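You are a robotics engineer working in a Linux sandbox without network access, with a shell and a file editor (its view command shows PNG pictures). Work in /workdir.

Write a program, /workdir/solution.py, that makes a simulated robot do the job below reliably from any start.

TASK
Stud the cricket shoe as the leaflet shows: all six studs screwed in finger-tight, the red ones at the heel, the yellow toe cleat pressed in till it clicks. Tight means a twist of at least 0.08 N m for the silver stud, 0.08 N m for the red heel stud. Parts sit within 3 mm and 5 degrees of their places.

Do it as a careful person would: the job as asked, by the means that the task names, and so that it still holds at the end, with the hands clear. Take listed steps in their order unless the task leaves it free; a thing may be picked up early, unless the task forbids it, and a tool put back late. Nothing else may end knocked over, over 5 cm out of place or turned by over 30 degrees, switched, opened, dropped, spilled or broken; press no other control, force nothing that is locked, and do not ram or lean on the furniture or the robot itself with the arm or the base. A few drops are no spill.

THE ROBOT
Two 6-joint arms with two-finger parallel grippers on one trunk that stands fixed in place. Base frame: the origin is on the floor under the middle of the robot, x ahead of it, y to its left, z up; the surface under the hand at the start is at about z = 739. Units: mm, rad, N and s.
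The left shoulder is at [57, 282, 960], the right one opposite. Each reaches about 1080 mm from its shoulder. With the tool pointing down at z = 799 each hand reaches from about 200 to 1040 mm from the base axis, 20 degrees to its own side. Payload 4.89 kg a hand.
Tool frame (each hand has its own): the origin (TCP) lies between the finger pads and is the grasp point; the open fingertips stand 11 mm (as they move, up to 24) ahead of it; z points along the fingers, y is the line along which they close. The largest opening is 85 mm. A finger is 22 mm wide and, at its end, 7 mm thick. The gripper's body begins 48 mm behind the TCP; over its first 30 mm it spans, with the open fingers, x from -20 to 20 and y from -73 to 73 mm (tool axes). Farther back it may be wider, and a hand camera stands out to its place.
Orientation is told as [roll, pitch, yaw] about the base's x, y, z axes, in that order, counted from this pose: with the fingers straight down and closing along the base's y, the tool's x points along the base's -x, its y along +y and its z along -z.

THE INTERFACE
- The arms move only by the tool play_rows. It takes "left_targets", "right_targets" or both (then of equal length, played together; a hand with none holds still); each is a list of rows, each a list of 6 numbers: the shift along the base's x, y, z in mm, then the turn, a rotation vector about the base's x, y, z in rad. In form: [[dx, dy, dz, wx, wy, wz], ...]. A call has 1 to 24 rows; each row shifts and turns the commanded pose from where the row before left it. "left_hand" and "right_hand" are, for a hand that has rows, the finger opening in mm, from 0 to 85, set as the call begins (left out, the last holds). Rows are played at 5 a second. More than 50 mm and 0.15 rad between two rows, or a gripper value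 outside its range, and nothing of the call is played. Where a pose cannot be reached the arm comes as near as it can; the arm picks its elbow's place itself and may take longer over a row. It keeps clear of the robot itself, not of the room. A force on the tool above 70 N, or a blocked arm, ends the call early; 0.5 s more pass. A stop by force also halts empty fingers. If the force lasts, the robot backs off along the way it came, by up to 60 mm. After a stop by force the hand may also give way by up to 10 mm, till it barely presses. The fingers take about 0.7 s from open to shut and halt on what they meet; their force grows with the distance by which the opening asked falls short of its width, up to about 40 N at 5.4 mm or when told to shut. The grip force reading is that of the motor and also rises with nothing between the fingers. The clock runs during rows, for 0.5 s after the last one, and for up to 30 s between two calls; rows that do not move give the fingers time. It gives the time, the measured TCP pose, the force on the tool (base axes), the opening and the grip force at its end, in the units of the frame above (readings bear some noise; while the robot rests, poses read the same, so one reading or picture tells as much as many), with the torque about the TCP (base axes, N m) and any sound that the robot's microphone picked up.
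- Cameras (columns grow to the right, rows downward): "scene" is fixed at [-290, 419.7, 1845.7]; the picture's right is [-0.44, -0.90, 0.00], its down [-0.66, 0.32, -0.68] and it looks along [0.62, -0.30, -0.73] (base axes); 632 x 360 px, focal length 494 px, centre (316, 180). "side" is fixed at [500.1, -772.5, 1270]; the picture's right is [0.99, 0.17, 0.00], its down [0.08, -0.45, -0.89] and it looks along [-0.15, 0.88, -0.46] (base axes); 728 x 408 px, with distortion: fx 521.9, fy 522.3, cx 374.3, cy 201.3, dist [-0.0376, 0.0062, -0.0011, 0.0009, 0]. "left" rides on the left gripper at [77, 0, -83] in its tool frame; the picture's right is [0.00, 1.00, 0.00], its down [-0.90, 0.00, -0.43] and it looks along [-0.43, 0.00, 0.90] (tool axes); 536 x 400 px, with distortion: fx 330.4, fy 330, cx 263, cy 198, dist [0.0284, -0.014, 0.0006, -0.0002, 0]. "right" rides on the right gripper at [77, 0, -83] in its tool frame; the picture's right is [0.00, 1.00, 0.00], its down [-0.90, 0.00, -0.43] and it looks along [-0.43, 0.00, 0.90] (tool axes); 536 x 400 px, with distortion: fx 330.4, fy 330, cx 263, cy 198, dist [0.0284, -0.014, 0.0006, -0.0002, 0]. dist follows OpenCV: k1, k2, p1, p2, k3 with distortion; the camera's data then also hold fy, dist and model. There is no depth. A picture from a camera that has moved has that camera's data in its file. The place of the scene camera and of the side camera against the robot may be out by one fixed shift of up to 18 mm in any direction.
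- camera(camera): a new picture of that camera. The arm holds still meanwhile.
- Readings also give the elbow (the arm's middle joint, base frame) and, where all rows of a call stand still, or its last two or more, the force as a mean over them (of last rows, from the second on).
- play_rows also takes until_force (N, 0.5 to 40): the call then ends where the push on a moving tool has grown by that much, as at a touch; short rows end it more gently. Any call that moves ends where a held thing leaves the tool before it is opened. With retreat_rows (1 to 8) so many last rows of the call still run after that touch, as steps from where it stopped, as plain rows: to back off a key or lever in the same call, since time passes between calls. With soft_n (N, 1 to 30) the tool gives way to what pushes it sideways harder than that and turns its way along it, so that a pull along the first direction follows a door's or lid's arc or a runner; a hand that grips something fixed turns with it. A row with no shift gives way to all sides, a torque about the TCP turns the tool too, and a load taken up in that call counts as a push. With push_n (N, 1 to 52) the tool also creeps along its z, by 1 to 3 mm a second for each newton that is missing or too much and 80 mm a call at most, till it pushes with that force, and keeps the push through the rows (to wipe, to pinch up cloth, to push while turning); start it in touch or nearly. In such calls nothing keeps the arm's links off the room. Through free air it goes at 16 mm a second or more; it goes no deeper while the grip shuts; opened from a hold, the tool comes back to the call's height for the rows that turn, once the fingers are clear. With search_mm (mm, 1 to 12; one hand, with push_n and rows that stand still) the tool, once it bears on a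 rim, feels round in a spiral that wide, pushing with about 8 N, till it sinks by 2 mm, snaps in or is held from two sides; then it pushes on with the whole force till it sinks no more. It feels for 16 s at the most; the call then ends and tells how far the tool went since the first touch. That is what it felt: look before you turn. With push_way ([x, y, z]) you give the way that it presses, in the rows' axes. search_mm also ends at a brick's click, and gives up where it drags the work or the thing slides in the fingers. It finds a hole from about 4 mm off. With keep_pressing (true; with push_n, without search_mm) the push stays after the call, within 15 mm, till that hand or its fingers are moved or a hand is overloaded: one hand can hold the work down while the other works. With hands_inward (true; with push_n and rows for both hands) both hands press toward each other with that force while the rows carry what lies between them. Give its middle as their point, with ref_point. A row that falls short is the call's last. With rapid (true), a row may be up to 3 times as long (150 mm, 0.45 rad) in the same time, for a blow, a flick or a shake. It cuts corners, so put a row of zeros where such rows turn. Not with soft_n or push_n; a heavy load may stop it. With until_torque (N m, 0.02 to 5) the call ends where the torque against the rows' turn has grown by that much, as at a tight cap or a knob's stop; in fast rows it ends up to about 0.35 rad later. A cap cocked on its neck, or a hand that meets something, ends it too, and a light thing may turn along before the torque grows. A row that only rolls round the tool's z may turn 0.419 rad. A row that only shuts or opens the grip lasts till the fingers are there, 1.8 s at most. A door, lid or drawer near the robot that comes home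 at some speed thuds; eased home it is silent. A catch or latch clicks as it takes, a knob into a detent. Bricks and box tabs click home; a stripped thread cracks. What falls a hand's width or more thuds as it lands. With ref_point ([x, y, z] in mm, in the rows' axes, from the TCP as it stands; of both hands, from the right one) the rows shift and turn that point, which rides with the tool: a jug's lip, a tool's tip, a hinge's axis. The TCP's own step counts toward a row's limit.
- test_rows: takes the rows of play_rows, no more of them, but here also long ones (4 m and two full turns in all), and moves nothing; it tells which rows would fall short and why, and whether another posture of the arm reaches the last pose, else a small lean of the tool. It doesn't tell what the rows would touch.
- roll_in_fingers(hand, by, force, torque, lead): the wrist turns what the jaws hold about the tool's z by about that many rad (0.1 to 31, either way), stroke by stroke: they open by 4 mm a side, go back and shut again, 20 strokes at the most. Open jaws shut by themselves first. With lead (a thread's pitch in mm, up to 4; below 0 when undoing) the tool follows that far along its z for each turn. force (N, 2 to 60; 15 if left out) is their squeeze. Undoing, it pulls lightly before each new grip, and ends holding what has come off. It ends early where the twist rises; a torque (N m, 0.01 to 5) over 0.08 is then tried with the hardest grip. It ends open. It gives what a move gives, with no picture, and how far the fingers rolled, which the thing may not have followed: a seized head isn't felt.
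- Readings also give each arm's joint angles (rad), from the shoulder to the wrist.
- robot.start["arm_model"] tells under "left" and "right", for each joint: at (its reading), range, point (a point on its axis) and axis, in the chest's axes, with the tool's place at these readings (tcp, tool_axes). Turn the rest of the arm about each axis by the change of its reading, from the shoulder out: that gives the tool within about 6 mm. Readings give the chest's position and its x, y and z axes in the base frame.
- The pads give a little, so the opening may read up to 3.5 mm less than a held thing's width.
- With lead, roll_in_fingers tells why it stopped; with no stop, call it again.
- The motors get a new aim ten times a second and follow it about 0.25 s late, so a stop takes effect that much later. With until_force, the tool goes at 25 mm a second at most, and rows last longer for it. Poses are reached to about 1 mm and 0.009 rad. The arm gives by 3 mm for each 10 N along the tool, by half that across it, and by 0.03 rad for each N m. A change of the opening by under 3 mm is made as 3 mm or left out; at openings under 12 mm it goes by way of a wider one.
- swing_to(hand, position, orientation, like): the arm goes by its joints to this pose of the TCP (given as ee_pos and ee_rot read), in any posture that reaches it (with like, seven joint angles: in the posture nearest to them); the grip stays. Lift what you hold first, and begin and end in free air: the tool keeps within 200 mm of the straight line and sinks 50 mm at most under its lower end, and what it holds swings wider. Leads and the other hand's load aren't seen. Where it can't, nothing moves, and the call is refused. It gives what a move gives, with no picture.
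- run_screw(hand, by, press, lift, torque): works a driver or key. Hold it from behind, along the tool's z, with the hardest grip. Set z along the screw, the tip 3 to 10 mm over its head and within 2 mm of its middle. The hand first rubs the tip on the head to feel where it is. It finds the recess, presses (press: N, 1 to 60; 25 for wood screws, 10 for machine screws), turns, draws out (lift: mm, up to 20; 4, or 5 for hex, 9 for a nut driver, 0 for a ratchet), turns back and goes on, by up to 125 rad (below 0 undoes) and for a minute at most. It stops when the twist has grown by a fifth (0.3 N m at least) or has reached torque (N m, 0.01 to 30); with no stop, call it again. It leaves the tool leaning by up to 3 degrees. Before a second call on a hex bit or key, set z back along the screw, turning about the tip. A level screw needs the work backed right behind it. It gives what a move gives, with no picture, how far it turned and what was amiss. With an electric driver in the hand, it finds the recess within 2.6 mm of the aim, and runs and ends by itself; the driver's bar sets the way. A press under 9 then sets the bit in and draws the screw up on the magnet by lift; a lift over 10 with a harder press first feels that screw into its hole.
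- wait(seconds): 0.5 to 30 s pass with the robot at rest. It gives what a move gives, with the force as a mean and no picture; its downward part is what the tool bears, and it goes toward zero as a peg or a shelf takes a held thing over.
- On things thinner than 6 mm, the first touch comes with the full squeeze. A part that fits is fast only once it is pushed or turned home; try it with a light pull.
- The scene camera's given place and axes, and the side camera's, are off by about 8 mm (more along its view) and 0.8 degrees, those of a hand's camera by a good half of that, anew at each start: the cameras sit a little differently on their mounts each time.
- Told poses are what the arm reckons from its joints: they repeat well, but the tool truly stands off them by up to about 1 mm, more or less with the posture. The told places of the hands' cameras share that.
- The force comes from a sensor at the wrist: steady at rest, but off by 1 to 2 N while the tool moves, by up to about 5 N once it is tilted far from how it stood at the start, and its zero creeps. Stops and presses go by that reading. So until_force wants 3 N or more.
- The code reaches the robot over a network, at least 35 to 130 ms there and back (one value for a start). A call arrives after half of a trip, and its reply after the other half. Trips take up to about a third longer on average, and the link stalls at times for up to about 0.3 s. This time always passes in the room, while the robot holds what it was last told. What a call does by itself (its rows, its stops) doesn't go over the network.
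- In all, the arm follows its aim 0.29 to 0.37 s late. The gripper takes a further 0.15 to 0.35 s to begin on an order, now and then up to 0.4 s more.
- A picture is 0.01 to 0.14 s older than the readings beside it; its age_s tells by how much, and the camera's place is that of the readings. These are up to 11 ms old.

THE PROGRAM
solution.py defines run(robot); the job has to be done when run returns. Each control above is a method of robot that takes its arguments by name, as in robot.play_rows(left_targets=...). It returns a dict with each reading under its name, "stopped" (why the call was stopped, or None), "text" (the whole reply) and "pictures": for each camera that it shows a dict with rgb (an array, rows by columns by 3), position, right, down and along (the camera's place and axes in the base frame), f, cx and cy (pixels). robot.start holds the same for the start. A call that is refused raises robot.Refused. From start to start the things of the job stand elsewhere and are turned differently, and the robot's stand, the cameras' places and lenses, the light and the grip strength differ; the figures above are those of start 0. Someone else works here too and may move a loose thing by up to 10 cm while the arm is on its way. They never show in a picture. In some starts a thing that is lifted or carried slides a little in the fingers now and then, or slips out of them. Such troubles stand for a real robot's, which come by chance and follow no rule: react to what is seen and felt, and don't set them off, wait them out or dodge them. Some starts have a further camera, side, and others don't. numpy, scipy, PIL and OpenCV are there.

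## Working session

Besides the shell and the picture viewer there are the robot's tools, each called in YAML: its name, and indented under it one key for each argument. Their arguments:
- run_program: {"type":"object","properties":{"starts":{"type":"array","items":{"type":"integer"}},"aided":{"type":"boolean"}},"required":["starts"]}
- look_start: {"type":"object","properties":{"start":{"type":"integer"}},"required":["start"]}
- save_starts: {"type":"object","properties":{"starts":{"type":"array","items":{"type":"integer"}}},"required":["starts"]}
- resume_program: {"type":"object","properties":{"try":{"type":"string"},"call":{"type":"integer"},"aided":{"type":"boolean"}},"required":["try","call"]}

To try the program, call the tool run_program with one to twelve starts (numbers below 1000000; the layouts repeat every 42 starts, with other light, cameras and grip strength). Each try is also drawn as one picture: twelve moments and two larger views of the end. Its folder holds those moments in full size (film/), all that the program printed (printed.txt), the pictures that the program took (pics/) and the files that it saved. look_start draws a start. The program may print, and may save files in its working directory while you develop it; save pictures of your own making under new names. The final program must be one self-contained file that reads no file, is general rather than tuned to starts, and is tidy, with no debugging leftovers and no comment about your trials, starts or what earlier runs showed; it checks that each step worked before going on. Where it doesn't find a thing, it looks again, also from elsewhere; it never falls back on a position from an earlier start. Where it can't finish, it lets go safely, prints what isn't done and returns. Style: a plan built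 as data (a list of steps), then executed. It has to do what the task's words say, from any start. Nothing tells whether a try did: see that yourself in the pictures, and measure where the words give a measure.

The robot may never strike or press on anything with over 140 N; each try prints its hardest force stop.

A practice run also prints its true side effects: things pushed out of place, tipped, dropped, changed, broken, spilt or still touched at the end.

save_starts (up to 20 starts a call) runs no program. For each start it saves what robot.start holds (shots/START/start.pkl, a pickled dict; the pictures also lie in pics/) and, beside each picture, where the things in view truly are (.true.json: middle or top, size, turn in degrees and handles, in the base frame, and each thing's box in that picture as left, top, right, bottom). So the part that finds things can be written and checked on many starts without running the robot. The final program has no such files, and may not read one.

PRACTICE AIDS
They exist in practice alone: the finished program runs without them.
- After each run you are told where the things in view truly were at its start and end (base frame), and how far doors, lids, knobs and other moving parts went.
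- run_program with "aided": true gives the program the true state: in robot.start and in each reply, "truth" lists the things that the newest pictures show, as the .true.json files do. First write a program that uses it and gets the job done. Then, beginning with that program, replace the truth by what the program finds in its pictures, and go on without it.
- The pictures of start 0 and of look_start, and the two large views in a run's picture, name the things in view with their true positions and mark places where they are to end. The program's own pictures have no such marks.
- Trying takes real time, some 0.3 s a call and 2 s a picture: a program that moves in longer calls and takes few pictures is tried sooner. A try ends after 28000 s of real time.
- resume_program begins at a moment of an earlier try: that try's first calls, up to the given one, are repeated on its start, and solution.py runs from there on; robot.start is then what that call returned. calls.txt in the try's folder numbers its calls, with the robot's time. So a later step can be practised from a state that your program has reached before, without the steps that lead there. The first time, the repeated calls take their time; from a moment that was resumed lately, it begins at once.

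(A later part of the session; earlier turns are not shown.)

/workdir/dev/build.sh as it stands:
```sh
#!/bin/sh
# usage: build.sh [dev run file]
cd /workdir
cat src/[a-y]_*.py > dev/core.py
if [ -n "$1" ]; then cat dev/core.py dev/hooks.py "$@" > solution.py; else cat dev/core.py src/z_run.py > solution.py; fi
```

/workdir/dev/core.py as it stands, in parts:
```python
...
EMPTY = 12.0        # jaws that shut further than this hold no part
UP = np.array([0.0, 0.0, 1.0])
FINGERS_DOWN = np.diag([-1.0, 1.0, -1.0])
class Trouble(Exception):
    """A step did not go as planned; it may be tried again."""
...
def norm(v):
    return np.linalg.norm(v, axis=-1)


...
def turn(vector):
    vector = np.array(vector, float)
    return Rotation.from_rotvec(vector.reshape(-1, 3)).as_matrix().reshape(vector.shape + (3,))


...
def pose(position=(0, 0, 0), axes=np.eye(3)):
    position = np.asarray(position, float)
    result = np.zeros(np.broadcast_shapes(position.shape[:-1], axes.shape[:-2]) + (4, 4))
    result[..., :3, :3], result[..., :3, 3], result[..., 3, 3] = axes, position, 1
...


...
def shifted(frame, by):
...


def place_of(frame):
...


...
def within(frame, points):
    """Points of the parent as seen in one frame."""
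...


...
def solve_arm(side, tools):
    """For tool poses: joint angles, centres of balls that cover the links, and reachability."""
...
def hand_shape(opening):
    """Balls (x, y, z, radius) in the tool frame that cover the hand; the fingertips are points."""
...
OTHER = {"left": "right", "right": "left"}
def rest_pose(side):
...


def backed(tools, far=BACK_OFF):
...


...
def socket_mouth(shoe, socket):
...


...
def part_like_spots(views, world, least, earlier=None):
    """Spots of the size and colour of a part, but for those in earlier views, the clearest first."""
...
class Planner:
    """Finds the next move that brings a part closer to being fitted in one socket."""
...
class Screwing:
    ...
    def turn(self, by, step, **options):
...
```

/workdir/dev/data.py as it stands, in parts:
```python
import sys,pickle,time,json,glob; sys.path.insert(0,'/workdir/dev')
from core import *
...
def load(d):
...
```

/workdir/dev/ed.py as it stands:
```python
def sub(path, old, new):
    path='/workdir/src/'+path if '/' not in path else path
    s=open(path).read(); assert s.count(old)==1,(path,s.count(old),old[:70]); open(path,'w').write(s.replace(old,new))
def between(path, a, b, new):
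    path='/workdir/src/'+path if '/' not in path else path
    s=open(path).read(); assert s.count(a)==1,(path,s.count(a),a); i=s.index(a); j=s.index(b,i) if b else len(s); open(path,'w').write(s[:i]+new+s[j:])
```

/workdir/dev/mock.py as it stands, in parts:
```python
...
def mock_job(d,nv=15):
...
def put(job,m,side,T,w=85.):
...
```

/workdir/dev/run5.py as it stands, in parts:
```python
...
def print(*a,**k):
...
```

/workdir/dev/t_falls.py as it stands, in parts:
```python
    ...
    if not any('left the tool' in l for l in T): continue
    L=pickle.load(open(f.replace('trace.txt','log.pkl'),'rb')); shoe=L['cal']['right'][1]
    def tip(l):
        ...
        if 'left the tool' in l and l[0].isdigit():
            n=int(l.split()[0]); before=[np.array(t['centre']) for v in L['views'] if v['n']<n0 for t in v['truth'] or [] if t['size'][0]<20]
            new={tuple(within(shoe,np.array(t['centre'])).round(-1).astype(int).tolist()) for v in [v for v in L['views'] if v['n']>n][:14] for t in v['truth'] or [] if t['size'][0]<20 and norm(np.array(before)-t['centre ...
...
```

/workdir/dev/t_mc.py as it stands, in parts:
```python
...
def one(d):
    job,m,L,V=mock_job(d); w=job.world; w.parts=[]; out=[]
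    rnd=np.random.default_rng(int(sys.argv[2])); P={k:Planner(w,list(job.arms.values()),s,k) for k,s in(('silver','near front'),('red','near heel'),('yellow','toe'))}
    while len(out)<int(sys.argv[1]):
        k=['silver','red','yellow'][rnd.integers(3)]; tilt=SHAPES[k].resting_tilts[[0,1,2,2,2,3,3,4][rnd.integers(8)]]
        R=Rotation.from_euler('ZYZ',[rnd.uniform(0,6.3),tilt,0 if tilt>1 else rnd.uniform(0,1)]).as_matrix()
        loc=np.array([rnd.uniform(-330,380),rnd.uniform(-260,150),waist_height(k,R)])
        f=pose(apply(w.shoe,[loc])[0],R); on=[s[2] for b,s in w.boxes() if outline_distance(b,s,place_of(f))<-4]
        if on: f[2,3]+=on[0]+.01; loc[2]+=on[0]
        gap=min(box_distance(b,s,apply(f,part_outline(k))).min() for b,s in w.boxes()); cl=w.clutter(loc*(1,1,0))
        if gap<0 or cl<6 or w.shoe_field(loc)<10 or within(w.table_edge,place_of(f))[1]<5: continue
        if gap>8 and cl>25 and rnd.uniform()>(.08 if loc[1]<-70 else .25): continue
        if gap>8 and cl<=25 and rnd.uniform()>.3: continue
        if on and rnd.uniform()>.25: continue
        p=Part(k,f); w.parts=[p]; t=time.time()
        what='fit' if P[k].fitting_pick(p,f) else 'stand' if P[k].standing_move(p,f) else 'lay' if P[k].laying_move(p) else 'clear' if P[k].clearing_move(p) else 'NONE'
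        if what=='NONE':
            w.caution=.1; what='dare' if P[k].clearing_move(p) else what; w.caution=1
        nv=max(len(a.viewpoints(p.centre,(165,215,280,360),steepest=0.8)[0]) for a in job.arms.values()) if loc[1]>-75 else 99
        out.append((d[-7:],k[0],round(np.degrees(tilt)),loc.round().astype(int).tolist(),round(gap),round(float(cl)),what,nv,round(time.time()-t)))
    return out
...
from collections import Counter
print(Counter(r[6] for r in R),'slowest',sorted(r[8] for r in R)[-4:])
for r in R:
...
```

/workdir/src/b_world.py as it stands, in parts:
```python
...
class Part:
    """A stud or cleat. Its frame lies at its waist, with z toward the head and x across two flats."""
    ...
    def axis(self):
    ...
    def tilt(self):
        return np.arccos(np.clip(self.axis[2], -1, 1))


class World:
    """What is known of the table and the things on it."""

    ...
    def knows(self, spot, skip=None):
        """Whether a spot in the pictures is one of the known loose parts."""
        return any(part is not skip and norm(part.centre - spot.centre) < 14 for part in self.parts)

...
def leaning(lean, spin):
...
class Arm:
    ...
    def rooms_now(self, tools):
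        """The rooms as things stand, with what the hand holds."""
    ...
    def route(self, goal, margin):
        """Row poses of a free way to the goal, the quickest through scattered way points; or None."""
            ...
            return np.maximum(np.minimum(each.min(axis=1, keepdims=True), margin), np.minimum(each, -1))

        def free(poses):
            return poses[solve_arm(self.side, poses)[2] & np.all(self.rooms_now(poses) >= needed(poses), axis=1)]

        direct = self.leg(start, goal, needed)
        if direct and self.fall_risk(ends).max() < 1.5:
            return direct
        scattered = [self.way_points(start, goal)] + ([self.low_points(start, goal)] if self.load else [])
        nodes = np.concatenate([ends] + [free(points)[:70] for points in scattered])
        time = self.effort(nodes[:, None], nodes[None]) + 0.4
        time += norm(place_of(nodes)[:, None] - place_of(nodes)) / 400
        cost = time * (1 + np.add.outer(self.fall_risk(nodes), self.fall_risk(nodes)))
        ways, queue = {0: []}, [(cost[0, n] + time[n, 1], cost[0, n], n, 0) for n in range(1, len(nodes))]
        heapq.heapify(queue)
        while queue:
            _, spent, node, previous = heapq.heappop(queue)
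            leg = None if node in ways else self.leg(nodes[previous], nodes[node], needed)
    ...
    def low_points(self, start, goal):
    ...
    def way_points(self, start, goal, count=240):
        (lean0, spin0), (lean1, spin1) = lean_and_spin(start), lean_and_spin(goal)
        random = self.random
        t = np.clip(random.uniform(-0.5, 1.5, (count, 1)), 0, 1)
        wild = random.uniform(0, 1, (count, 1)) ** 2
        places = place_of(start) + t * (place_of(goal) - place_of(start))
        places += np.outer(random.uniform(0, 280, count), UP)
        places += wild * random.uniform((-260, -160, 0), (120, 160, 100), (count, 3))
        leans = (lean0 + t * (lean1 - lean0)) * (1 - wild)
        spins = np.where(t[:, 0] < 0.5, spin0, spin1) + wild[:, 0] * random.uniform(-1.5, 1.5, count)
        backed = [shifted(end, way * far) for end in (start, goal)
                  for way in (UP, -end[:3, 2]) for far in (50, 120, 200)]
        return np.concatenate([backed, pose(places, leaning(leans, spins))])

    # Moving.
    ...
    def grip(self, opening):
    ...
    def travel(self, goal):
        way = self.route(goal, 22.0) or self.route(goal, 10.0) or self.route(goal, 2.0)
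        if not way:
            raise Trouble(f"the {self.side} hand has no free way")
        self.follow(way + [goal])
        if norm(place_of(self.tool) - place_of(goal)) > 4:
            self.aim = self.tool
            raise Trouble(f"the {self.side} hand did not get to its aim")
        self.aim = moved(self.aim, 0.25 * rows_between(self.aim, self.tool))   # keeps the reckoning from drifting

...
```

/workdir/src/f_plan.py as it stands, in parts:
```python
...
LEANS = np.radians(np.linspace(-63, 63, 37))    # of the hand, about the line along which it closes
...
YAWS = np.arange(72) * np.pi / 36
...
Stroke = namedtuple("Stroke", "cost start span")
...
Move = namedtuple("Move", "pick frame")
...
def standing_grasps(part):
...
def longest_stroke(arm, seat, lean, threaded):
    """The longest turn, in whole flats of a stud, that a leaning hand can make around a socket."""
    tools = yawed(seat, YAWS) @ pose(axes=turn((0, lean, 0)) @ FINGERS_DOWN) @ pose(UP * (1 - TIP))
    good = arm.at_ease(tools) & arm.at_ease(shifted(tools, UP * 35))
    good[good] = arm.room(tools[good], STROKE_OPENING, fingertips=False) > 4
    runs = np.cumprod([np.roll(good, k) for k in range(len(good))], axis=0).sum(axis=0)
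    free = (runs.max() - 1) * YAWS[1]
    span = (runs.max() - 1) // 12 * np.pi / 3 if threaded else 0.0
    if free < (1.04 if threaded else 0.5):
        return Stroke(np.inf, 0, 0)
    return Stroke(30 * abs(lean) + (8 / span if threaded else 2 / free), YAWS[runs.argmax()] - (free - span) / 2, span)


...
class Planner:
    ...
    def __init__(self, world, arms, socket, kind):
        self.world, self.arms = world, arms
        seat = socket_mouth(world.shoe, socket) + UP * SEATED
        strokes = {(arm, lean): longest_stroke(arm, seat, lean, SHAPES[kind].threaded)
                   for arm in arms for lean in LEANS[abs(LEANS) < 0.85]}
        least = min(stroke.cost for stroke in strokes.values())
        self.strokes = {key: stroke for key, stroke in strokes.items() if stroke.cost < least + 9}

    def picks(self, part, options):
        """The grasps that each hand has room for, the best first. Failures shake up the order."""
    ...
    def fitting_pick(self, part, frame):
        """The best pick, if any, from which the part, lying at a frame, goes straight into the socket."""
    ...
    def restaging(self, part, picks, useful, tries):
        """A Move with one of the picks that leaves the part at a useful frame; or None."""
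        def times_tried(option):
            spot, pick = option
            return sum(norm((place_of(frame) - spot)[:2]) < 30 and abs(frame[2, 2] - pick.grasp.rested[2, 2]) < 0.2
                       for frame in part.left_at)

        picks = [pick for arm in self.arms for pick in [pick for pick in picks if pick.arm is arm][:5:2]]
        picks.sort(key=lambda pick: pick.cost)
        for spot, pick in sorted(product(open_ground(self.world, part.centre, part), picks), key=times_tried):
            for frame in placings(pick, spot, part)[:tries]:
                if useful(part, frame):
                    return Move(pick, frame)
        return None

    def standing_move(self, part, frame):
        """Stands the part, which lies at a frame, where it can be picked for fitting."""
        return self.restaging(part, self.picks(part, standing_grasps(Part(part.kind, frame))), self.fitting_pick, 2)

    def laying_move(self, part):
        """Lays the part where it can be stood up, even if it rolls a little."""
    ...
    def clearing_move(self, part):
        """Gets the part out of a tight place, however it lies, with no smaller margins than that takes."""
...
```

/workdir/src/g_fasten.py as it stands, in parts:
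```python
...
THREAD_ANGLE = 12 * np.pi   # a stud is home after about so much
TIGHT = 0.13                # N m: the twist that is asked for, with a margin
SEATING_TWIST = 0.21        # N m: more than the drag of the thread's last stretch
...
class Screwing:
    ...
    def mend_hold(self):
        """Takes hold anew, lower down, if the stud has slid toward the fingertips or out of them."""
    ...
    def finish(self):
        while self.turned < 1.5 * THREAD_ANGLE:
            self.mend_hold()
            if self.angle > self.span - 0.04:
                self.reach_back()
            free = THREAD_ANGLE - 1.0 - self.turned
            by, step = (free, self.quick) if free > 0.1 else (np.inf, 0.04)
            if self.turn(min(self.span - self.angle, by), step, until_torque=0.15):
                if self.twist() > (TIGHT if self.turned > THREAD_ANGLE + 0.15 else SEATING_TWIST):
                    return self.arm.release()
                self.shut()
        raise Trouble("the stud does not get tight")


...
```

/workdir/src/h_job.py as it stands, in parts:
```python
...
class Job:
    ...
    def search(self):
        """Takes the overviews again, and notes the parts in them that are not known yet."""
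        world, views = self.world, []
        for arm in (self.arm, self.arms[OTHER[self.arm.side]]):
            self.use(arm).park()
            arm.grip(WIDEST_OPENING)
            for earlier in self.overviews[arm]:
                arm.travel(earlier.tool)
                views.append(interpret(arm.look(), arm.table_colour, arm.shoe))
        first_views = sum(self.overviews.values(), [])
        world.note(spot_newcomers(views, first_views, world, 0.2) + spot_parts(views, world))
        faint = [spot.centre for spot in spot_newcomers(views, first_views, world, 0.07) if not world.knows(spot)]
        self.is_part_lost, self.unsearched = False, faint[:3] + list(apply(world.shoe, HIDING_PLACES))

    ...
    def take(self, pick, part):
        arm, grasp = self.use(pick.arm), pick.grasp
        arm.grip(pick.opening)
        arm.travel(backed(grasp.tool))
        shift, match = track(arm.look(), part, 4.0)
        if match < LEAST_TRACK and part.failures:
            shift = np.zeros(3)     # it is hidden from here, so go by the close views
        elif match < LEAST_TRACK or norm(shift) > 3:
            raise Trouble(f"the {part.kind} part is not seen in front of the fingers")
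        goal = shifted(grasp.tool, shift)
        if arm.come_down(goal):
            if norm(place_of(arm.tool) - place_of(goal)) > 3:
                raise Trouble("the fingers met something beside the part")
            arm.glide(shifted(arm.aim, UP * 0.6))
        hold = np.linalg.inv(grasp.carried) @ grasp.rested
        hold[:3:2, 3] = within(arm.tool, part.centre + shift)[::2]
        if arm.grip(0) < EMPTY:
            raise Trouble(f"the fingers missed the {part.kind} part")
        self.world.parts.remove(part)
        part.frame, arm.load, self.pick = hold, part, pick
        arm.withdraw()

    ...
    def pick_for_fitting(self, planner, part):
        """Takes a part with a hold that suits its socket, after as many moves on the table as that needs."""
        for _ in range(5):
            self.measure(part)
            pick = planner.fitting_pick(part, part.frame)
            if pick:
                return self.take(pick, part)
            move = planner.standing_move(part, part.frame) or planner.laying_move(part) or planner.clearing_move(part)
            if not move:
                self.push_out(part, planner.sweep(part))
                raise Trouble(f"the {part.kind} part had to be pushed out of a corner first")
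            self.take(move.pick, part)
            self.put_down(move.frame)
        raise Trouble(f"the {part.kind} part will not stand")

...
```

View /tmp/v/a.png

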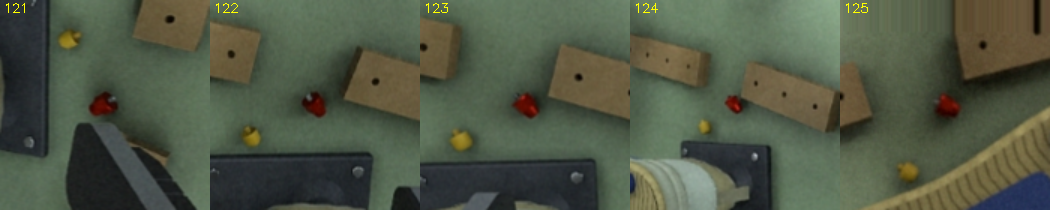

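```bash
cd /workdir && python - <<'E'
import sys; sys.path.insert(0,'dev')
from ed import *
sub('h_job.py','''        """Takes the overviews again, and notes the parts in them that are not known yet."""''','''        """Takes the overviews again; forgets the parts that have gone and notes those that are new."""''')
sub('h_job.py','''        first_views = sum(self.overviews.values(), [])
''','''        first_views, spots = sum(self.overviews.values(), []), part_like_spots(views, world, 0.15)
        world.parts = [part for part in world.parts
                       if any(spot.kind == part.kind and spot.is_at(part) for spot in spots)]
''')
sub('b_world.py','''        return np.arccos(np.clip(self.axis[2], -1, 1))
''','''        return np.arccos(np.clip(self.axis[2], -1, 1))

    def is_at(self, other):
        return norm(self.centre - other.centre) < 14
''')
sub('b_world.py','part is not skip and norm(part.centre - spot.centre) < 14 for','part is not skip and spot.is_at(part) for')
sub('h_job.py','''        if arm.grip(0) < EMPTY:
            raise Trouble(f"the fingers missed''','''        if arm.grip(0) < EMPTY:
            arm.grip(pick.opening)
            raise Trouble(f"the fingers missed''')
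E
sh dev/build.sh src/z_run.py dev/run5.py; cat > /tmp/t1.py <<'E'
import sys; sys.path.insert(0,'/workdir/dev')
from mock import *
job,m,L,V=mock_job('runs/038_start4232')
w=job.world; arm=job.arms['right']
def P(p,r): return pose(p,Rotation.from_euler('xyz',r).as_matrix()@FINGERS_DOWN)
w.parts=[p for p in w.parts if p.kind!='silver']+[Part('silver',pose((417,-362,759)))]
T=P([463.4,-349.3,798.4],[-0.005,0.977,0.256]); G=P([455.3,-356.6,824.5],[0.237,0.199,0.586])
put(job,m,'right',T,26.9); arm.aim=T
r=arm.rooms_now(T[None])[0]; sh=hand_shape(26.9); print([(i,sh[i] if i<len(sh) else 'link',r[i].round()) for i in np.argsort(r)[:5]], solve_arm('right',T)[0], solve_arm('right',G)[0])
for k in range(4):
  for mg in (22.,10.,2.):
    t=time.time(); way=arm.route(G,mg); print(mg,way and len(way),round(time.time()-t,1),end='; ')
E
timeout 500 python /tmp/t1.py
```

```text
[(np.int64(65), array([  0.  ,  62.24, -73.  ,  13.  ]), np.float64(6.0)), (np.int64(145), 'link', np.float64(9.0)), (np.int64(136), array([   0.,    0., -122.,   45.]), np.float64(11.0)), (np.int64(67), array([  0.,  22., -78.,  26.]), np.float64(12.0)), (np.int64(143), 'link', np.float64(14.0))] [-0.02  0.66  1.7   1.4   1.8  -0.16] [-0.2   0.21  2.19  2.1   1.54 -0.77]
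22.0 None 0.2; 10.0 None 0.2; 2.0 None 0.2; 22.0 None 0.2; 10.0 23 0.1; 2.0 16 0.1; 22.0 None 0.2; 10.0 None 0.2; 2.0 None 0.4; 22.0 None 0.2; 10.0 None 0.2; 2.0 None 0.2; 
```

```bash
cd /workdir && python - <<'E'
import sys; sys.path.insert(0,'dev')
from ed import *
sub('b_world.py','''        scattered = [self.way_points(start, goal)] + ([self.low_points(start, goal)] if self.load else [])
''','''        scattered = [self.way_points(start, goal), self.exits(start), self.exits(goal)]
        scattered += [self.low_points(start, goal)] if self.load else []
''')
sub('b_world.py','''        backed = [shifted(end, way * far) for end in (start, goal)
                  for way in (UP, -end[:3, 2]) for far in (50, 120, 200)]
        return np.concatenate([backed, pose(places, leaning(leans, spins))])
''','''        return pose(places, leaning(leans, spins))

    def exits(self, end):
        """Poses over, behind and around one end of a way."""
        straight = [way * far for way in (UP, -end[:3, 2]) for far in (50, 120, 200)]
        around = self.random.normal(30 * (UP - end[:3, 2]), 45, (20, 3))
        return shifted(end, np.vstack([straight, around]))
''')
sub('b_world.py','''        way = self.route(goal, 22.0) or self.route(goal, 10.0) or self.route(goal, 2.0)
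''','''        way = next(filter(None, (self.route(goal, margin) for margin in (22, 16, 10, 5, 2))), None)
''')
E
sh dev/build.sh src/z_run.py dev/run5.py; timeout 500 python /tmp/t1.py | tail -1
```

```text
22.0 None 0.3; 10.0 None 0.3; 2.0 12 0.1; 22.0 None 0.3; 10.0 10 0.1; 2.0 15 0.1; 22.0 None 0.3; 10.0 None 0.3; 2.0 15 0.1; 22.0 None 0.3; 10.0 19 0.2; 2.0 17 0.1; 
```

```bash
cd /workdir && python - <<'E'
import sys; sys.path.insert(0,'dev')
from ed import *
sub('f_plan.py','''    return Stroke(30 * abs(lean) + (8 / span if threaded else 2 / free), YAWS[runs.argmax()] - (free - span) / 2, span)
''','''    cost = 30 * abs(lean) + 60 * max(abs(lean) - 0.6, 0) + (8 / span if threaded else 2 / free)
    return Stroke(cost, YAWS[runs.argmax()] - (free - span) / 2, span)
''')
sub('f_plan.py','''                   for arm in arms for lean in LEANS[abs(LEANS) < 0.85]}
        least = min(stroke.cost for stroke in strokes.values())
        self.strokes = {key: stroke for key, stroke in strokes.items() if stroke.cost < least + 9}
''','''                   for arm in arms for lean in LEANS}
        least = min(stroke.cost for stroke in strokes.values())
        if np.isinf(least):
            raise Trouble(f"no hand can work at the {socket} socket")
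        self.strokes = {key: stroke for key, stroke in strokes.items() if stroke.cost < least + 9}
        self.patience = 0   # how many more places to put a part down will be considered
''')
sub('f_plan.py','''picks), key=times_tried):
            for frame''','''picks), key=times_tried):
            self.patience -= 1
            for frame''')
sub('f_plan.py','''                if useful(part, frame):
                    return Move(pick, frame)
        return None

    def standing_move(self, part, frame):
        """Stands the part, which lies at a frame, where it can be picked for fitting."""
        return self.restaging(part, self.picks(part, standing_grasps(Part(part.kind, frame))), self.fitting_pick, 2)
''','''                self.patience -= 1
                if self.patience < 0:
                    return None
                if useful(part, frame):
                    return Move(pick, frame)
        return None

    def next_move(self, part):
        """The most useful move on the table that can be found for a part; or None."""
        for find in (self.standing_move, self.laying_move, self.clearing_move):
            self.patience = 1500
            move = find(part)
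            if move:
                return move
        return None

    def standing_move(self, part, frame=None):
        """Stands the part, from where it lies or from a frame, where it can be picked for fitting."""
        there = part if frame is None else Part(part.kind, frame)
        return self.restaging(part, self.picks(part, standing_grasps(there)), self.fitting_pick, 2)
''')
sub('h_job.py','''            move = planner.standing_move(part, part.frame) or planner.laying_move(part) or planner.clearing_move(part)
''','''            move = planner.next_move(part)
''')
sub('g_fasten.py','''        while self.turned < 1.5 * THREAD_ANGLE:
            self.mend_hold()
''','''        for _ in range(int(1.5 * THREAD_ANGLE / self.span) + 12):
            self.mend_hold()
''')
s=open('dev/t_mc.py').read()
a=s.index("        what='fit'"); b=s.index("        nv=max(")
s=s[:a]+'''        what='fit' if P[k].fitting_pick(p,f) else 'NONE'; used=0
        if what=='NONE':
          for name in('standing','laying','clearing'):
            P[k].patience=1500
            if getattr(P[k],name+'_move')(p): what=name; used=1500-P[k].patience; break
'''+s[b:]
s=s.replace("round(time.time()-t)))","round(time.time()-t),used))").replace("sorted(r[8] for r in R)[-4:])","sorted(r[8] for r in R)[-4:],'used',sorted(r[9] for r in R)[-12:])")
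open('dev/t_mc.py','w').write(s)
E
sh dev/build.sh src/z_run.py dev/run5.py; time timeout 550 python dev/t_mc.py 20 1 037_start4225 038_start4235 038_start4230 036_start4212 | head -24
```

```text
Counter({'laying': 39, 'NONE': 18, 'clearing': 13, 'fit': 9, 'standing': 1}) slowest [4, 4, 5, 5] used [53, 89, 94, 108, 121, 122, 182, 184, 194, 260, 275, 294]
art4225 y 126 [-96, 63, 8] 5 32 NONE 25 1 0
art4225 s 127 [-194, 69, 9] 43 72 NONE 96 1 0
art4225 y 43 [-30, -18, 21] 0 124 NONE 58 1 0
art4225 s 127 [-126, 61, 9] 2 27 NONE 53 1 0
art4225 r 113 [243, 81, 9] 200 64 NONE 24 1 0
art4225 y 43 [103, 83, 10] 86 82 NONE 6 1 0
art4225 s 99 [-20, 71, 8] 9 46 NONE 7 1 0
art4235 y 126 [-96, 63, 8] 5 115 NONE 27 1 0
art4235 y 43 [-30, -18, 21] 0 201 NONE 79 1 0
art4235 s 127 [-126, 61, 9] 2 112 NONE 32 1 0
art4235 y 90 [-81, 139, 7] 81 48 NONE 41 1 0
art4235 y 43 [103, 83, 10] 86 126 NONE 69 1 0
art4212 y 126 [-96, 63, 8] 5 72 NONE 239 1 0
art4212 y 43 [-30, -18, 21] 0 144 NONE 37 2 0
art4212 s 127 [-126, 61, 9] 2 80 NONE 277 1 0
art4212 r 99 [278, -169, 8] 78 16 NONE 99 1 0
art4212 y 43 [-126, 135, 10] 77 8 NONE 301 2 0
art4212 r 99 [5, 97, 8] 34 25 NONE 286 2 0
real	1m2.421s
user	1m59.917s
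sys	0m1.396s
```

```bash
cd /workdir && python - <<'E'
import sys; sys.path.insert(0,'dev')
from ed import *
sub('g_fasten.py','''        for _ in range(int(1.5 * THREAD_ANGLE / self.span) + 12):
            self.mend_hold()
''','''        for _ in range(MOST_STROKES):
            if self.turned > 1.5 * THREAD_ANGLE:
                break
            self.mend_hold()
''')
sub('g_fasten.py','''TIGHT = 0.13 ''','''MOST_STROKES = 60
TIGHT = 0.13 ''')
E
sh dev/build.sh && python dev/lint.py solution.py; sh dev/build.sh src/z_run.py dev/run5.py
```

```text
def run
long lines []
```

run_program:
  starts: [4225,4309,4233,4236,4237,4238,4239]
  aided: true

```text
start 4225: the program ran to its end; ended at 2559 s after 1398 calls; force stops 0; side effects: none; picture: runs/039_start4225/film.png
truly, at the start (base frame, mm): silver stud middle [810.0, 147.0, 747.0], turned 21.0 degrees; silver stud middle [836.0, -114.0, 747.0], turned -156.0 degrees; silver stud middle [960.0, -84.0, 747.0], turned 166.0 degrees; silver stud middle [929.0, -208.0, 747.0], turned -86.0 degrees; red heel stud middle [738.0, -3.0, 745.0], turned -133.0 degrees; red heel stud middle [978.0, -137.0, 745.0], turned -173.0 degrees; yellow toe cleat middle [863.0, 60.0, 745.0], turned 103.0 degrees; orange nozzle middle [656.0, 247.0, 781.0], turned -52.0 degrees; orange nozzle middle [642.0, 333.0, 781.0], turned -52.0 degrees; filter hood middle [504.0, 354.0, 748.0], turned -50.0 degrees
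truly, at the end (base frame, mm): silver stud middle [960.0, -2.0, 914.0], turned 85.0 degrees; silver stud middle [1001.0, 33.0, 914.0], turned -141.0 degrees; silver stud middle [974.0, 73.0, 914.0], turned -149.0 degrees; silver stud middle [928.0, 34.0, 914.0], turned -89.0 degrees; red heel stud middle [858.0, 128.0, 916.0], turned 170.0 degrees; red heel stud middle [893.0, 158.0, 916.0], turned -98.0 degrees; yellow toe cleat middle [1168.0, -403.0, 745.0], turned 89.0 degrees; charcoal filter middle [427.0, 446.0, 762.0], turned -46.0 degrees
red stud in the near heel socket: the left hand was stopped: stopped in row 19 (left hand): the held thing left the tool.
yellow cleat in the toe socket: the right hand was stopped: stopped in row 23 (right hand): the held thing left the tool.
yellow cleat in the toe socket: no loose yellow part is to be seen.
yellow cleat in the toe socket: no hand can get a close view.
Not done: set a yellow cleat in the toe socket; press home the toe cleat; inspect the toe cleat

start 4309: the program ran to its end; ended at 2305 s after 1207 calls; force stops 0; side effects: none; picture: runs/039_start4309/film.png
truly, at the start (base frame, mm): silver stud middle [810.0, 147.0, 755.0], turned 21.0 degrees; silver stud middle [836.0, -114.0, 755.0], turned -156.0 degrees; silver stud middle [960.0, -84.0, 755.0], turned 166.0 degrees; silver stud middle [929.0, -208.0, 755.0], turned -86.0 degrees; red heel stud middle [738.0, -3.0, 753.0], turned -133.0 degrees; red heel stud middle [978.0, -137.0, 753.0], turned -173.0 degrees; yellow toe cleat middle [863.0, 60.0, 753.0], turned 103.0 degrees; orange nozzle middle [642.0, 333.0, 790.0], turned -52.0 degrees; long air duct middle [743.0, 410.0, 806.0], turned -47.0 degrees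; orange nozzle middle [656.0, 247.0, 790.0], turned -52.0 degrees; boot warmer base middle [592.0, 505.0, 774.0], turned -50.0 degrees; filter hood middle [504.0, 354.0, 756.0], turned -50.0 degrees; short air duct middle [788.0, 357.0, 779.0], turned -47.0 degrees; charcoal filter middle [427.0, 446.0, 771.0], turned -46.0 degrees; boot warmer leaflet middle [787.0, 668.0, 878.0], turned -50.0 degrees
truly, at the end (base frame, mm): silver stud middle [960.0, -2.0, 922.0], turned 87.0 degrees; silver stud middle [1001.0, 33.0, 922.0], turned -144.0 degrees; silver stud middle [974.0, 73.0, 922.0], turned -150.0 degrees; silver stud middle [928.0, 34.0, 922.0], turned -92.0 degrees; red heel stud middle [858.0, 128.0, 924.0], turned 103.0 degrees; red heel stud middle [893.0, 158.0, 924.0], turned -86.0 degrees; yellow toe cleat middle [1007.0, -18.0, 921.0], turned -122.0 degrees; charcoal filter middle [427.0, 446.0, 771.0], turned -46.0 degrees
The shoe is studded.

start 4233: the program ran to its end; ended at 1324 s after 616 calls; force stops 0; side effects: none; picture: runs/039_start4233/film.png
truly, at the start (base frame, mm): silver stud middle [282.0, 145.0, 742.0], turned 84.0 degrees; silver stud middle [382.0, -71.0, 742.0], turned 104.0 degrees; silver stud middle [338.0, -124.0, 755.0], turned -101.0 degrees; silver stud middle [450.0, -284.0, 742.0], turned -142.0 degrees; red heel stud middle [425.0, 91.0, 740.0], turned 160.0 degrees; red heel stud middle [294.0, -147.0, 740.0], turned 179.0 degrees; yellow toe cleat middle [397.0, -14.0, 740.0], turned 28.0 degrees; long air duct middle [555.0, 306.0, 793.0], turned -86.0 degrees; short air duct middle [557.0, 236.0, 765.0], turned -86.0 degrees; orange nozzle middle [428.0, 308.0, 776.0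], turned -91.0 degrees; boot warmer leaflet middle [750.0, 481.0, 865.0], turned -89.0 degrees; orange nozzle middle [385.0, 232.0, 776.0], turned -91.0 degrees; boot warmer base middle [496.0, 474.0, 760.0], turned -89.0 degrees; dark side brush middle [549.0, -430.0, 748.0], turned -89.0 degrees; black riser middle [428.0, -398.0, 754.0], turned -85.0 degrees
truly, at the end (base frame, mm): silver stud middle [527.0, -102.0, 909.0], turned -40.0 degrees; silver stud middle [469.0, -151.0, 909.0], turned -163.0 degrees; silver stud middle [466.0, -104.0, 909.0], turned 20.0 degrees; silver stud middle [523.0, -150.0, 909.0], turned -40.0 degrees; red heel stud middle [470.0, 14.0, 911.0], turned -90.0 degrees; red heel stud middle [516.0, 15.0, 911.0], turned -90.0 degrees; yellow toe cleat middle [496.0, -194.0, 908.0], turned 96.0 degrees; charcoal filter middle [330.0, 530.0, 757.0], turned -85.0 degrees
The shoe is studded.

start 4236: the program ran to its end; ended at 1320 s after 593 calls; force stops 0; side effects: none; picture: runs/039_start4236/film.png
truly, at the start (base frame, mm): silver stud middle [455.0, 126.0, 742.0], turned -84.0 degrees; silver stud middle [316.0, -92.0, 742.0], turned -134.0 degrees; silver stud middle [442.0, -133.0, 742.0], turned -117.0 degrees; silver stud middle [308.0, -278.0, 742.0], turned 31.0 degrees; red heel stud middle [390.0, 70.0, 740.0], turned 164.0 degrees; red heel stud middle [407.0, -188.0, 740.0], turned -155.0 degrees; yellow toe cleat middle [451.0, 40.0, 739.0], turned -166.0 degrees; long air duct middle [568.0, 333.0, 792.0], turned -84.0 degrees; orange nozzle middle [399.0, 255.0, 776.0], turned -89.0 degrees; orange nozzle middle [441.0, 332.0, 776.0], turned -89.0 degrees; black riser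 middle [458.0, -374.0, 753.0], turned -83.0 degrees; short air duct middle [571.0, 263.0, 765.0], turned -84.0 degrees; dark side brush middle [579.0, -402.0, 748.0], turned -87.0 degrees; long stud block middle [369.0, -137.0, 741.0], turned -88.0 degrees; orange clamp knob middle [368.0, -388.0, 740.0], turned -87.0 degrees; stud leaflet middle [786.0, -79.0, 865.0], turned -97.0 degrees
truly, at the end (base frame, mm): silver stud middle [546.0, -124.0, 908.0], turned 17.0 degrees; silver stud middle [492.0, -127.0, 908.0], turned -40.0 degrees; silver stud middle [488.0, -79.0, 908.0], turned 22.0 degrees; silver stud middle [549.0, -76.0, 908.0], turned -155.0 degrees; red heel stud middle [535.0, 41.0, 911.0], turned 94.0 degrees; red heel stud middle [489.0, 39.0, 911.0], turned 151.0 degrees; yellow toe cleat middle [521.0, -168.0, 908.0], turned 166.0 degrees; charcoal filter middle [336.0, 552.0, 757.0], turned -83.0 degrees; flat tread brush middle [385.0, -517.0, 752.0], turned -89.0 degrees
The shoe is studded.

start 4237: the program ran to its end; ended at 1271 s after 596 calls; force stops 0; side effects: none; picture: runs/039_start4237/film.png
truly, at the start (base frame, mm): silver stud middle [485.0, 159.0, 755.0], turned 21.0 degrees; silver stud middle [559.0, 44.0, 755.0], turned -144.0 degrees; silver stud middle [477.0, -43.0, 755.0], turned -163.0 degrees; silver stud middle [551.0, -205.0, 755.0], turned 13.0 degrees; red heel stud middle [500.0, 126.0, 753.0], turned 85.0 degrees; red heel stud middle [595.0, -126.0, 753.0], turned -157.0 degrees; yellow toe cleat middle [635.0, 78.0, 753.0], turned 113.0 degrees; orange nozzle middle [620.0, 329.0, 789.0], turned -97.0 degrees; orange nozzle middle [672.0, 399.0, 789.0], turned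 -97.0 degrees; long stud block middle [537.0, -86.0, 754.0], turned -95.0 degrees; black riser middle [587.0, -301.0, 767.0], turned -91.0 degrees; orange clamp knob middle [496.0, -303.0, 754.0], turned -95.0 degrees; filter hood middle [589.0, 512.0, 756.0], turned -95.0 degrees; long air duct middle [798.0, 382.0, 806.0], turned -92.0 degrees
truly, at the end (base frame, mm): silver stud middle [657.0, -62.0, 922.0], turned 33.0 degrees; silver stud middle [710.0, -67.0, 922.0], turned -87.0 degrees; silver stud middle [720.0, -20.0, 922.0], turned -25.0 degrees; silver stud middle [659.0, -14.0, 922.0], turned -145.0 degrees; red heel stud middle [677.0, 102.0, 924.0], turned -74.0 degrees; red heel stud middle [723.0, 97.0, 924.0], turned -15.0 degrees; yellow toe cleat middle [679.0, -107.0, 921.0], turned -120.0 degrees
silver stud in the near ball socket: no silver part is where one was seen.
The shoe is studded.

start 4238: the program ran to its end; ended at 1333 s after 590 calls; force stops 0; side effects: none; picture: runs/039_start4238/film.png
truly, at the start (base frame, mm): silver stud middle [353.0, 152.0, 743.0], turned 2.0 degrees; silver stud middle [462.0, -84.0, 743.0], turned 61.0 degrees; silver stud middle [447.0, -164.0, 743.0], turned 122.0 degrees; silver stud middle [449.0, -245.0, 743.0], turned 56.0 degrees; red heel stud middle [417.0, 54.0, 741.0], turned -89.0 degrees; red heel stud middle [402.0, -179.0, 741.0], turned -117.0 degrees; yellow toe cleat middle [445.0, 0.0, 741.0], turned 136.0 degrees; dark side brush middle [616.0, -394.0, 749.0], turned -84.0 degrees; black riser middle [492.0, -372.0, 755.0], turned -80.0 degrees; long air duct middle [559.0, 340.0, 794.0], turned -81.0 degrees; orange nozzle middle [396.0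, 251.0, 777.0], turned -86.0 degrees; short air duct middle [566.0, 270.0, 766.0], turned -81.0 degrees; orange nozzle middle [432.0, 331.0, 777.0], turned -86.0 degrees; orange clamp knob middle [404.0, -392.0, 742.0], turned -84.0 degrees
truly, at the end (base frame, mm): silver stud middle [505.0, -76.0, 910.0], turned 23.0 degrees; silver stud middle [512.0, -124.0, 910.0], turned -161.0 degrees; silver stud middle [566.0, -118.0, 910.0], turned -95.0 degrees; silver stud middle [565.0, -69.0, 910.0], turned 147.0 degrees; red heel stud middle [544.0, 46.0, 912.0], turned -25.0 degrees; red heel stud middle [499.0, 41.0, 912.0], turned 33.0 degrees; yellow toe cleat middle [543.0, -163.0, 909.0], turned -117.0 degrees; boot warmer base middle [485.0, 502.0, 761.0], turned -84.0 degrees; flat tread brush middle [428.0, -520.0, 753.0], turned -86.0 degrees; charcoal filter middle [314.0, 544.0, 758.0], turned -80.0 degrees
The shoe is studded.

start 4239: the program ran to its end; ended at 1311 s after 591 calls; force stops 0; side effects: none; picture: runs/039_start4239/film.png
truly, at the start (base frame, mm): silver stud middle [611.0, 144.0, 754.0], turned 12.0 degrees; silver stud middle [489.0, -107.0, 754.0], turned -142.0 degrees; silver stud middle [609.0, -138.0, 754.0], turned -130.0 degrees; silver stud middle [645.0, -248.0, 754.0], turned -5.0 degrees; red heel stud middle [617.0, 76.0, 752.0], turned 118.0 degrees; red heel stud middle [623.0, -201.0, 752.0], turned 7.0 degrees; yellow toe cleat middle [465.0, 45.0, 752.0], turned -124.0 degrees; orange nozzle middle [584.0, 226.0, 788.0], turned -89.0 degrees; orange nozzle middle [625.0, 303.0, 788.0], turned -89.0 degrees; long air duct middle [752.0, 304.0, 805.0], turned -84.0 degrees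; short air duct middle [755.0, 234.0, 777.0], turned -84.0 degrees; short stud block middle [510.0, 65.0, 753.0], turned -56.0 degrees; filter hood middle [527.0, 403.0, 755.0], turned -87.0 degrees
truly, at the end (base frame, mm): silver stud middle [672.0, -108.0, 920.0], turned 14.0 degrees; silver stud middle [733.0, -105.0, 920.0], turned 30.0 degrees; silver stud middle [676.0, -156.0, 920.0], turned 71.0 degrees; silver stud middle [730.0, -153.0, 920.0], turned 70.0 degrees; red heel stud middle [719.0, 12.0, 923.0], turned -37.0 degrees; red heel stud middle [673.0, 9.0, 923.0], turned 85.0 degrees; yellow toe cleat middle [704.0, -197.0, 920.0], turned -106.0 degrees
The shoe is studded.
```

```bash
cd /workdir; sed -i "s/t\['size'\]\[0\]/t.get('size',[99])[0]/g; s/    L=pickle.load(open(f.replace/    if not glob.glob(f.replace('trace.txt','log.pkl')): continue\n    L=pickle.load(open(f.replace/" dev/t_falls.py && python dev/t_falls.py 036 037 038 039 | grep offer; cat dev/t_carry.py
```

```text
036/4210 travel<offer<_ row 11 of 24 dt 12.3 from [-225. -121.   11.] at [-201. -145.   66.] d 64 -> (-220, -100, 10)
036/4217 travel<offer<_ row 12 of 17 dt 6.9 from [ 75. -88.  12.] at [ 87. -69. 214.] d 203 ->
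037/4221 travel<offer<_ row 10 of 24 dt 5.2 from [ 172. -222.   11.] at [ 137. -151.   66.] d 97 -> (140, -150, 30)
037/4221 travel<offer<_ row 4 of 24 dt 4.0 from [ -21. -184.   12.] at [ -19. -182.   56.] d 44 -> (-30, -170, 10)
037/4221 travel<offer<_ row 15 of 24 dt 6.2 from [ 138. -148.   30.] at [  80. -151.   83.] d 79 -> (80, -140, 30)
037/4223 travel<offer<_ row 5 of 24 dt 4.9 from [ 225. -166.   11.] at [ 163. -169.   57.] d 77 -> (180, -160, 10)
037/4225 travel<offer<_ row 7 of 18 dt 5.5 from [119. -78.  17.] at [ 67. -69. 152.] d 145 -> (70, -40, 10)
037/4225 travel<offer<_ row 13 of 15 dt 5.4 from [ 226. -166.   14.] at [ 20. -30. 195.] d 306 -> (210, 10, 10)
038/4233 travel<offer<_ row 5 of 11 dt 10.3 from [ 91. -91.  10.] at [-98. -79. 196.] d 265 -> (-90, -100, 10)
039/4225 travel<offer<_ row 23 of 23 dt 9.5 from [ -43. -104.   16.] at [100.  12. 209.] d 267 -> (500, -120, 10)
from mock import *
for d in sys.argv[1:]:
    job,m,L,V=mock_job('/workdir/runs/'+d); w=job.world
    for p,s in zip([p for p in w.parts if p.kind=='silver'],('far ball','near front','far heel','near heel')):
        P=Planner(w,list(job.arms.values()),s,'silver'); p.frame=pose(p.centre*(1,1,0)+UP*(w.table_z+11.5)); k=P.fitting_pick(p,p.frame)
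        if not k: continue
        a=k.arm; put(job,m,OTHER[a.side],rest_pose(OTHER[a.side])); put(job,m,a.side,backed(k.grasp.tool),15); a.aim=a.tool
        a.load=Part('silver',np.linalg.inv(k.grasp.carried)@k.grasp.rested); w.parts.remove(p)
        axes=turn(UP*P.strokes[a,k.grasp.lean].start)@k.grasp.carried[:3,:3]
        goal=pose(socket_mouth(w.shoe,s)+UP*33-axes@a.load.centre,axes); t=time.time(); way=np.array(a.route(goal,22.) or a.route(goal,10.) or a.route(goal,2.)); t=time.time()-t
        loc=within(w.shoe,place_of(way@a.load.frame)); hi=loc[:,2]>80
        print(s,'t%.1f rows %d high %d top %d'%(t,len(way),hi.sum(),loc[:,2].max()),loc[0].round(),loc[hi][:7:2].round().astype(int).tolist()); a.load=None
```

```bash
cd /workdir && cat > dev/t_carry.py <<'E'
from mock import *
S=[]
for d in sys.argv[1:]:
    job,m,L,V=mock_job('/workdir/runs/'+d); w=job.world
    for p,s in zip([p for p in w.parts if p.kind=='silver'],('far ball','near front','far heel','toe')):
        P=Planner(w,list(job.arms.values()),s,'silver'); p.frame=pose(p.centre*(1,1,0)+UP*(w.table_z+11.5)); k=P.fitting_pick(p,p.frame)
        if not k: continue
        a=k.arm; put(job,m,OTHER[a.side],rest_pose(OTHER[a.side])); put(job,m,a.side,backed(k.grasp.tool),15); a.aim=a.tool
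        a.load=Part('silver',np.linalg.inv(k.grasp.carried)@k.grasp.rested); w.parts.remove(p)
        axes=turn(UP*P.strokes[a,k.grasp.lean].start)@k.grasp.carried[:3,:3]
        goal=pose(socket_mouth(w.shoe,s)+UP*33-axes@a.load.centre,axes); t=time.time(); way=np.array(a.route(goal,22.) or a.route(goal,16.) or a.route(goal,10.) or a.route(goal,2.)); t=time.time()-t
        loc=within(w.shoe,place_of(way@a.load.frame)); hi=loc[:,2]>85; S.append((t,len(way),hi.sum(),loc[:,2].max()))
        if len(S)<9: print(s,'t%.1f rows %d high %d top %d'%S[-1],loc[0].round(),loc[hi][:9:2].round().astype(int).tolist())
        a.load=None
print(len(S),np.mean(S,axis=0),np.max(S,axis=0))
E
timeout 550 python dev/t_carry.py 039_start4225 039_start4233 039_start4236 039_start4237 039_start4238 039_start4239 038_start4235
```

```text
far ball t1.9 rows 17 high 10 top 241 [ 203. -179.   51.] [[165, -144, 86], [123, -105, 148], [82, -65, 211], [61, -45, 242], [25, 6, 217]]
near front t1.4 rows 11 high 9 top 249 [  59. -178.   62.] [[56, -156, 93], [50, -112, 155], [45, -68, 218], [42, -46, 249], [55, -27, 205]]
toe t4.9 rows 20 high 8 top 230 [-141.  -85.   51.] [[176, -49, 92], [153, -48, 161], [131, -46, 230], [114, -23, 218]]
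far ball t9.5 rows 18 high 14 top 283 [191. -76.  59.] [[186, -119, 88], [161, -94, 132], [136, -69, 175], [111, -44, 219], [85, -18, 262]]
toe t1.2 rows 46 high 11 top 246 [-221. -196.   61.] [[-118, -154, 89], [-61, -123, 134], [-4, -93, 179], [53, -63, 224], [82, -48, 247]]
far ball t3.5 rows 19 high 12 top 243 [  15. -182.   66.] [[-29, -163, 89], [-33, -133, 133], [-36, -104, 177], [-40, -74, 221], [-42, -59, 243]]
near front t2.8 rows 48 high 9 top 256 [-201.  -67.   55.] [[61, -155, 98], [57, -107, 162], [54, -58, 225], [52, -34, 257], [55, -27, 205]]
toe t1.5 rows 43 high 8 top 238 [ 195. -192.   60.] [[146, -112, 101], [125, -84, 170], [104, -57, 238], [101, -29, 222]]
22 [  2.73  31.32   9.86 243.87] [  9.48  48.    14.   283.87]
```

```bash
cd /workdir && sh dev/build.sh && python dev/lint.py solution.py && cp solution.py dev/final_v3.py && grep -n "open(\|say(\|pickle\|truth" solution.py; wc -l solution.py
```

```text
def run
long lines []
1884 solution.py
```

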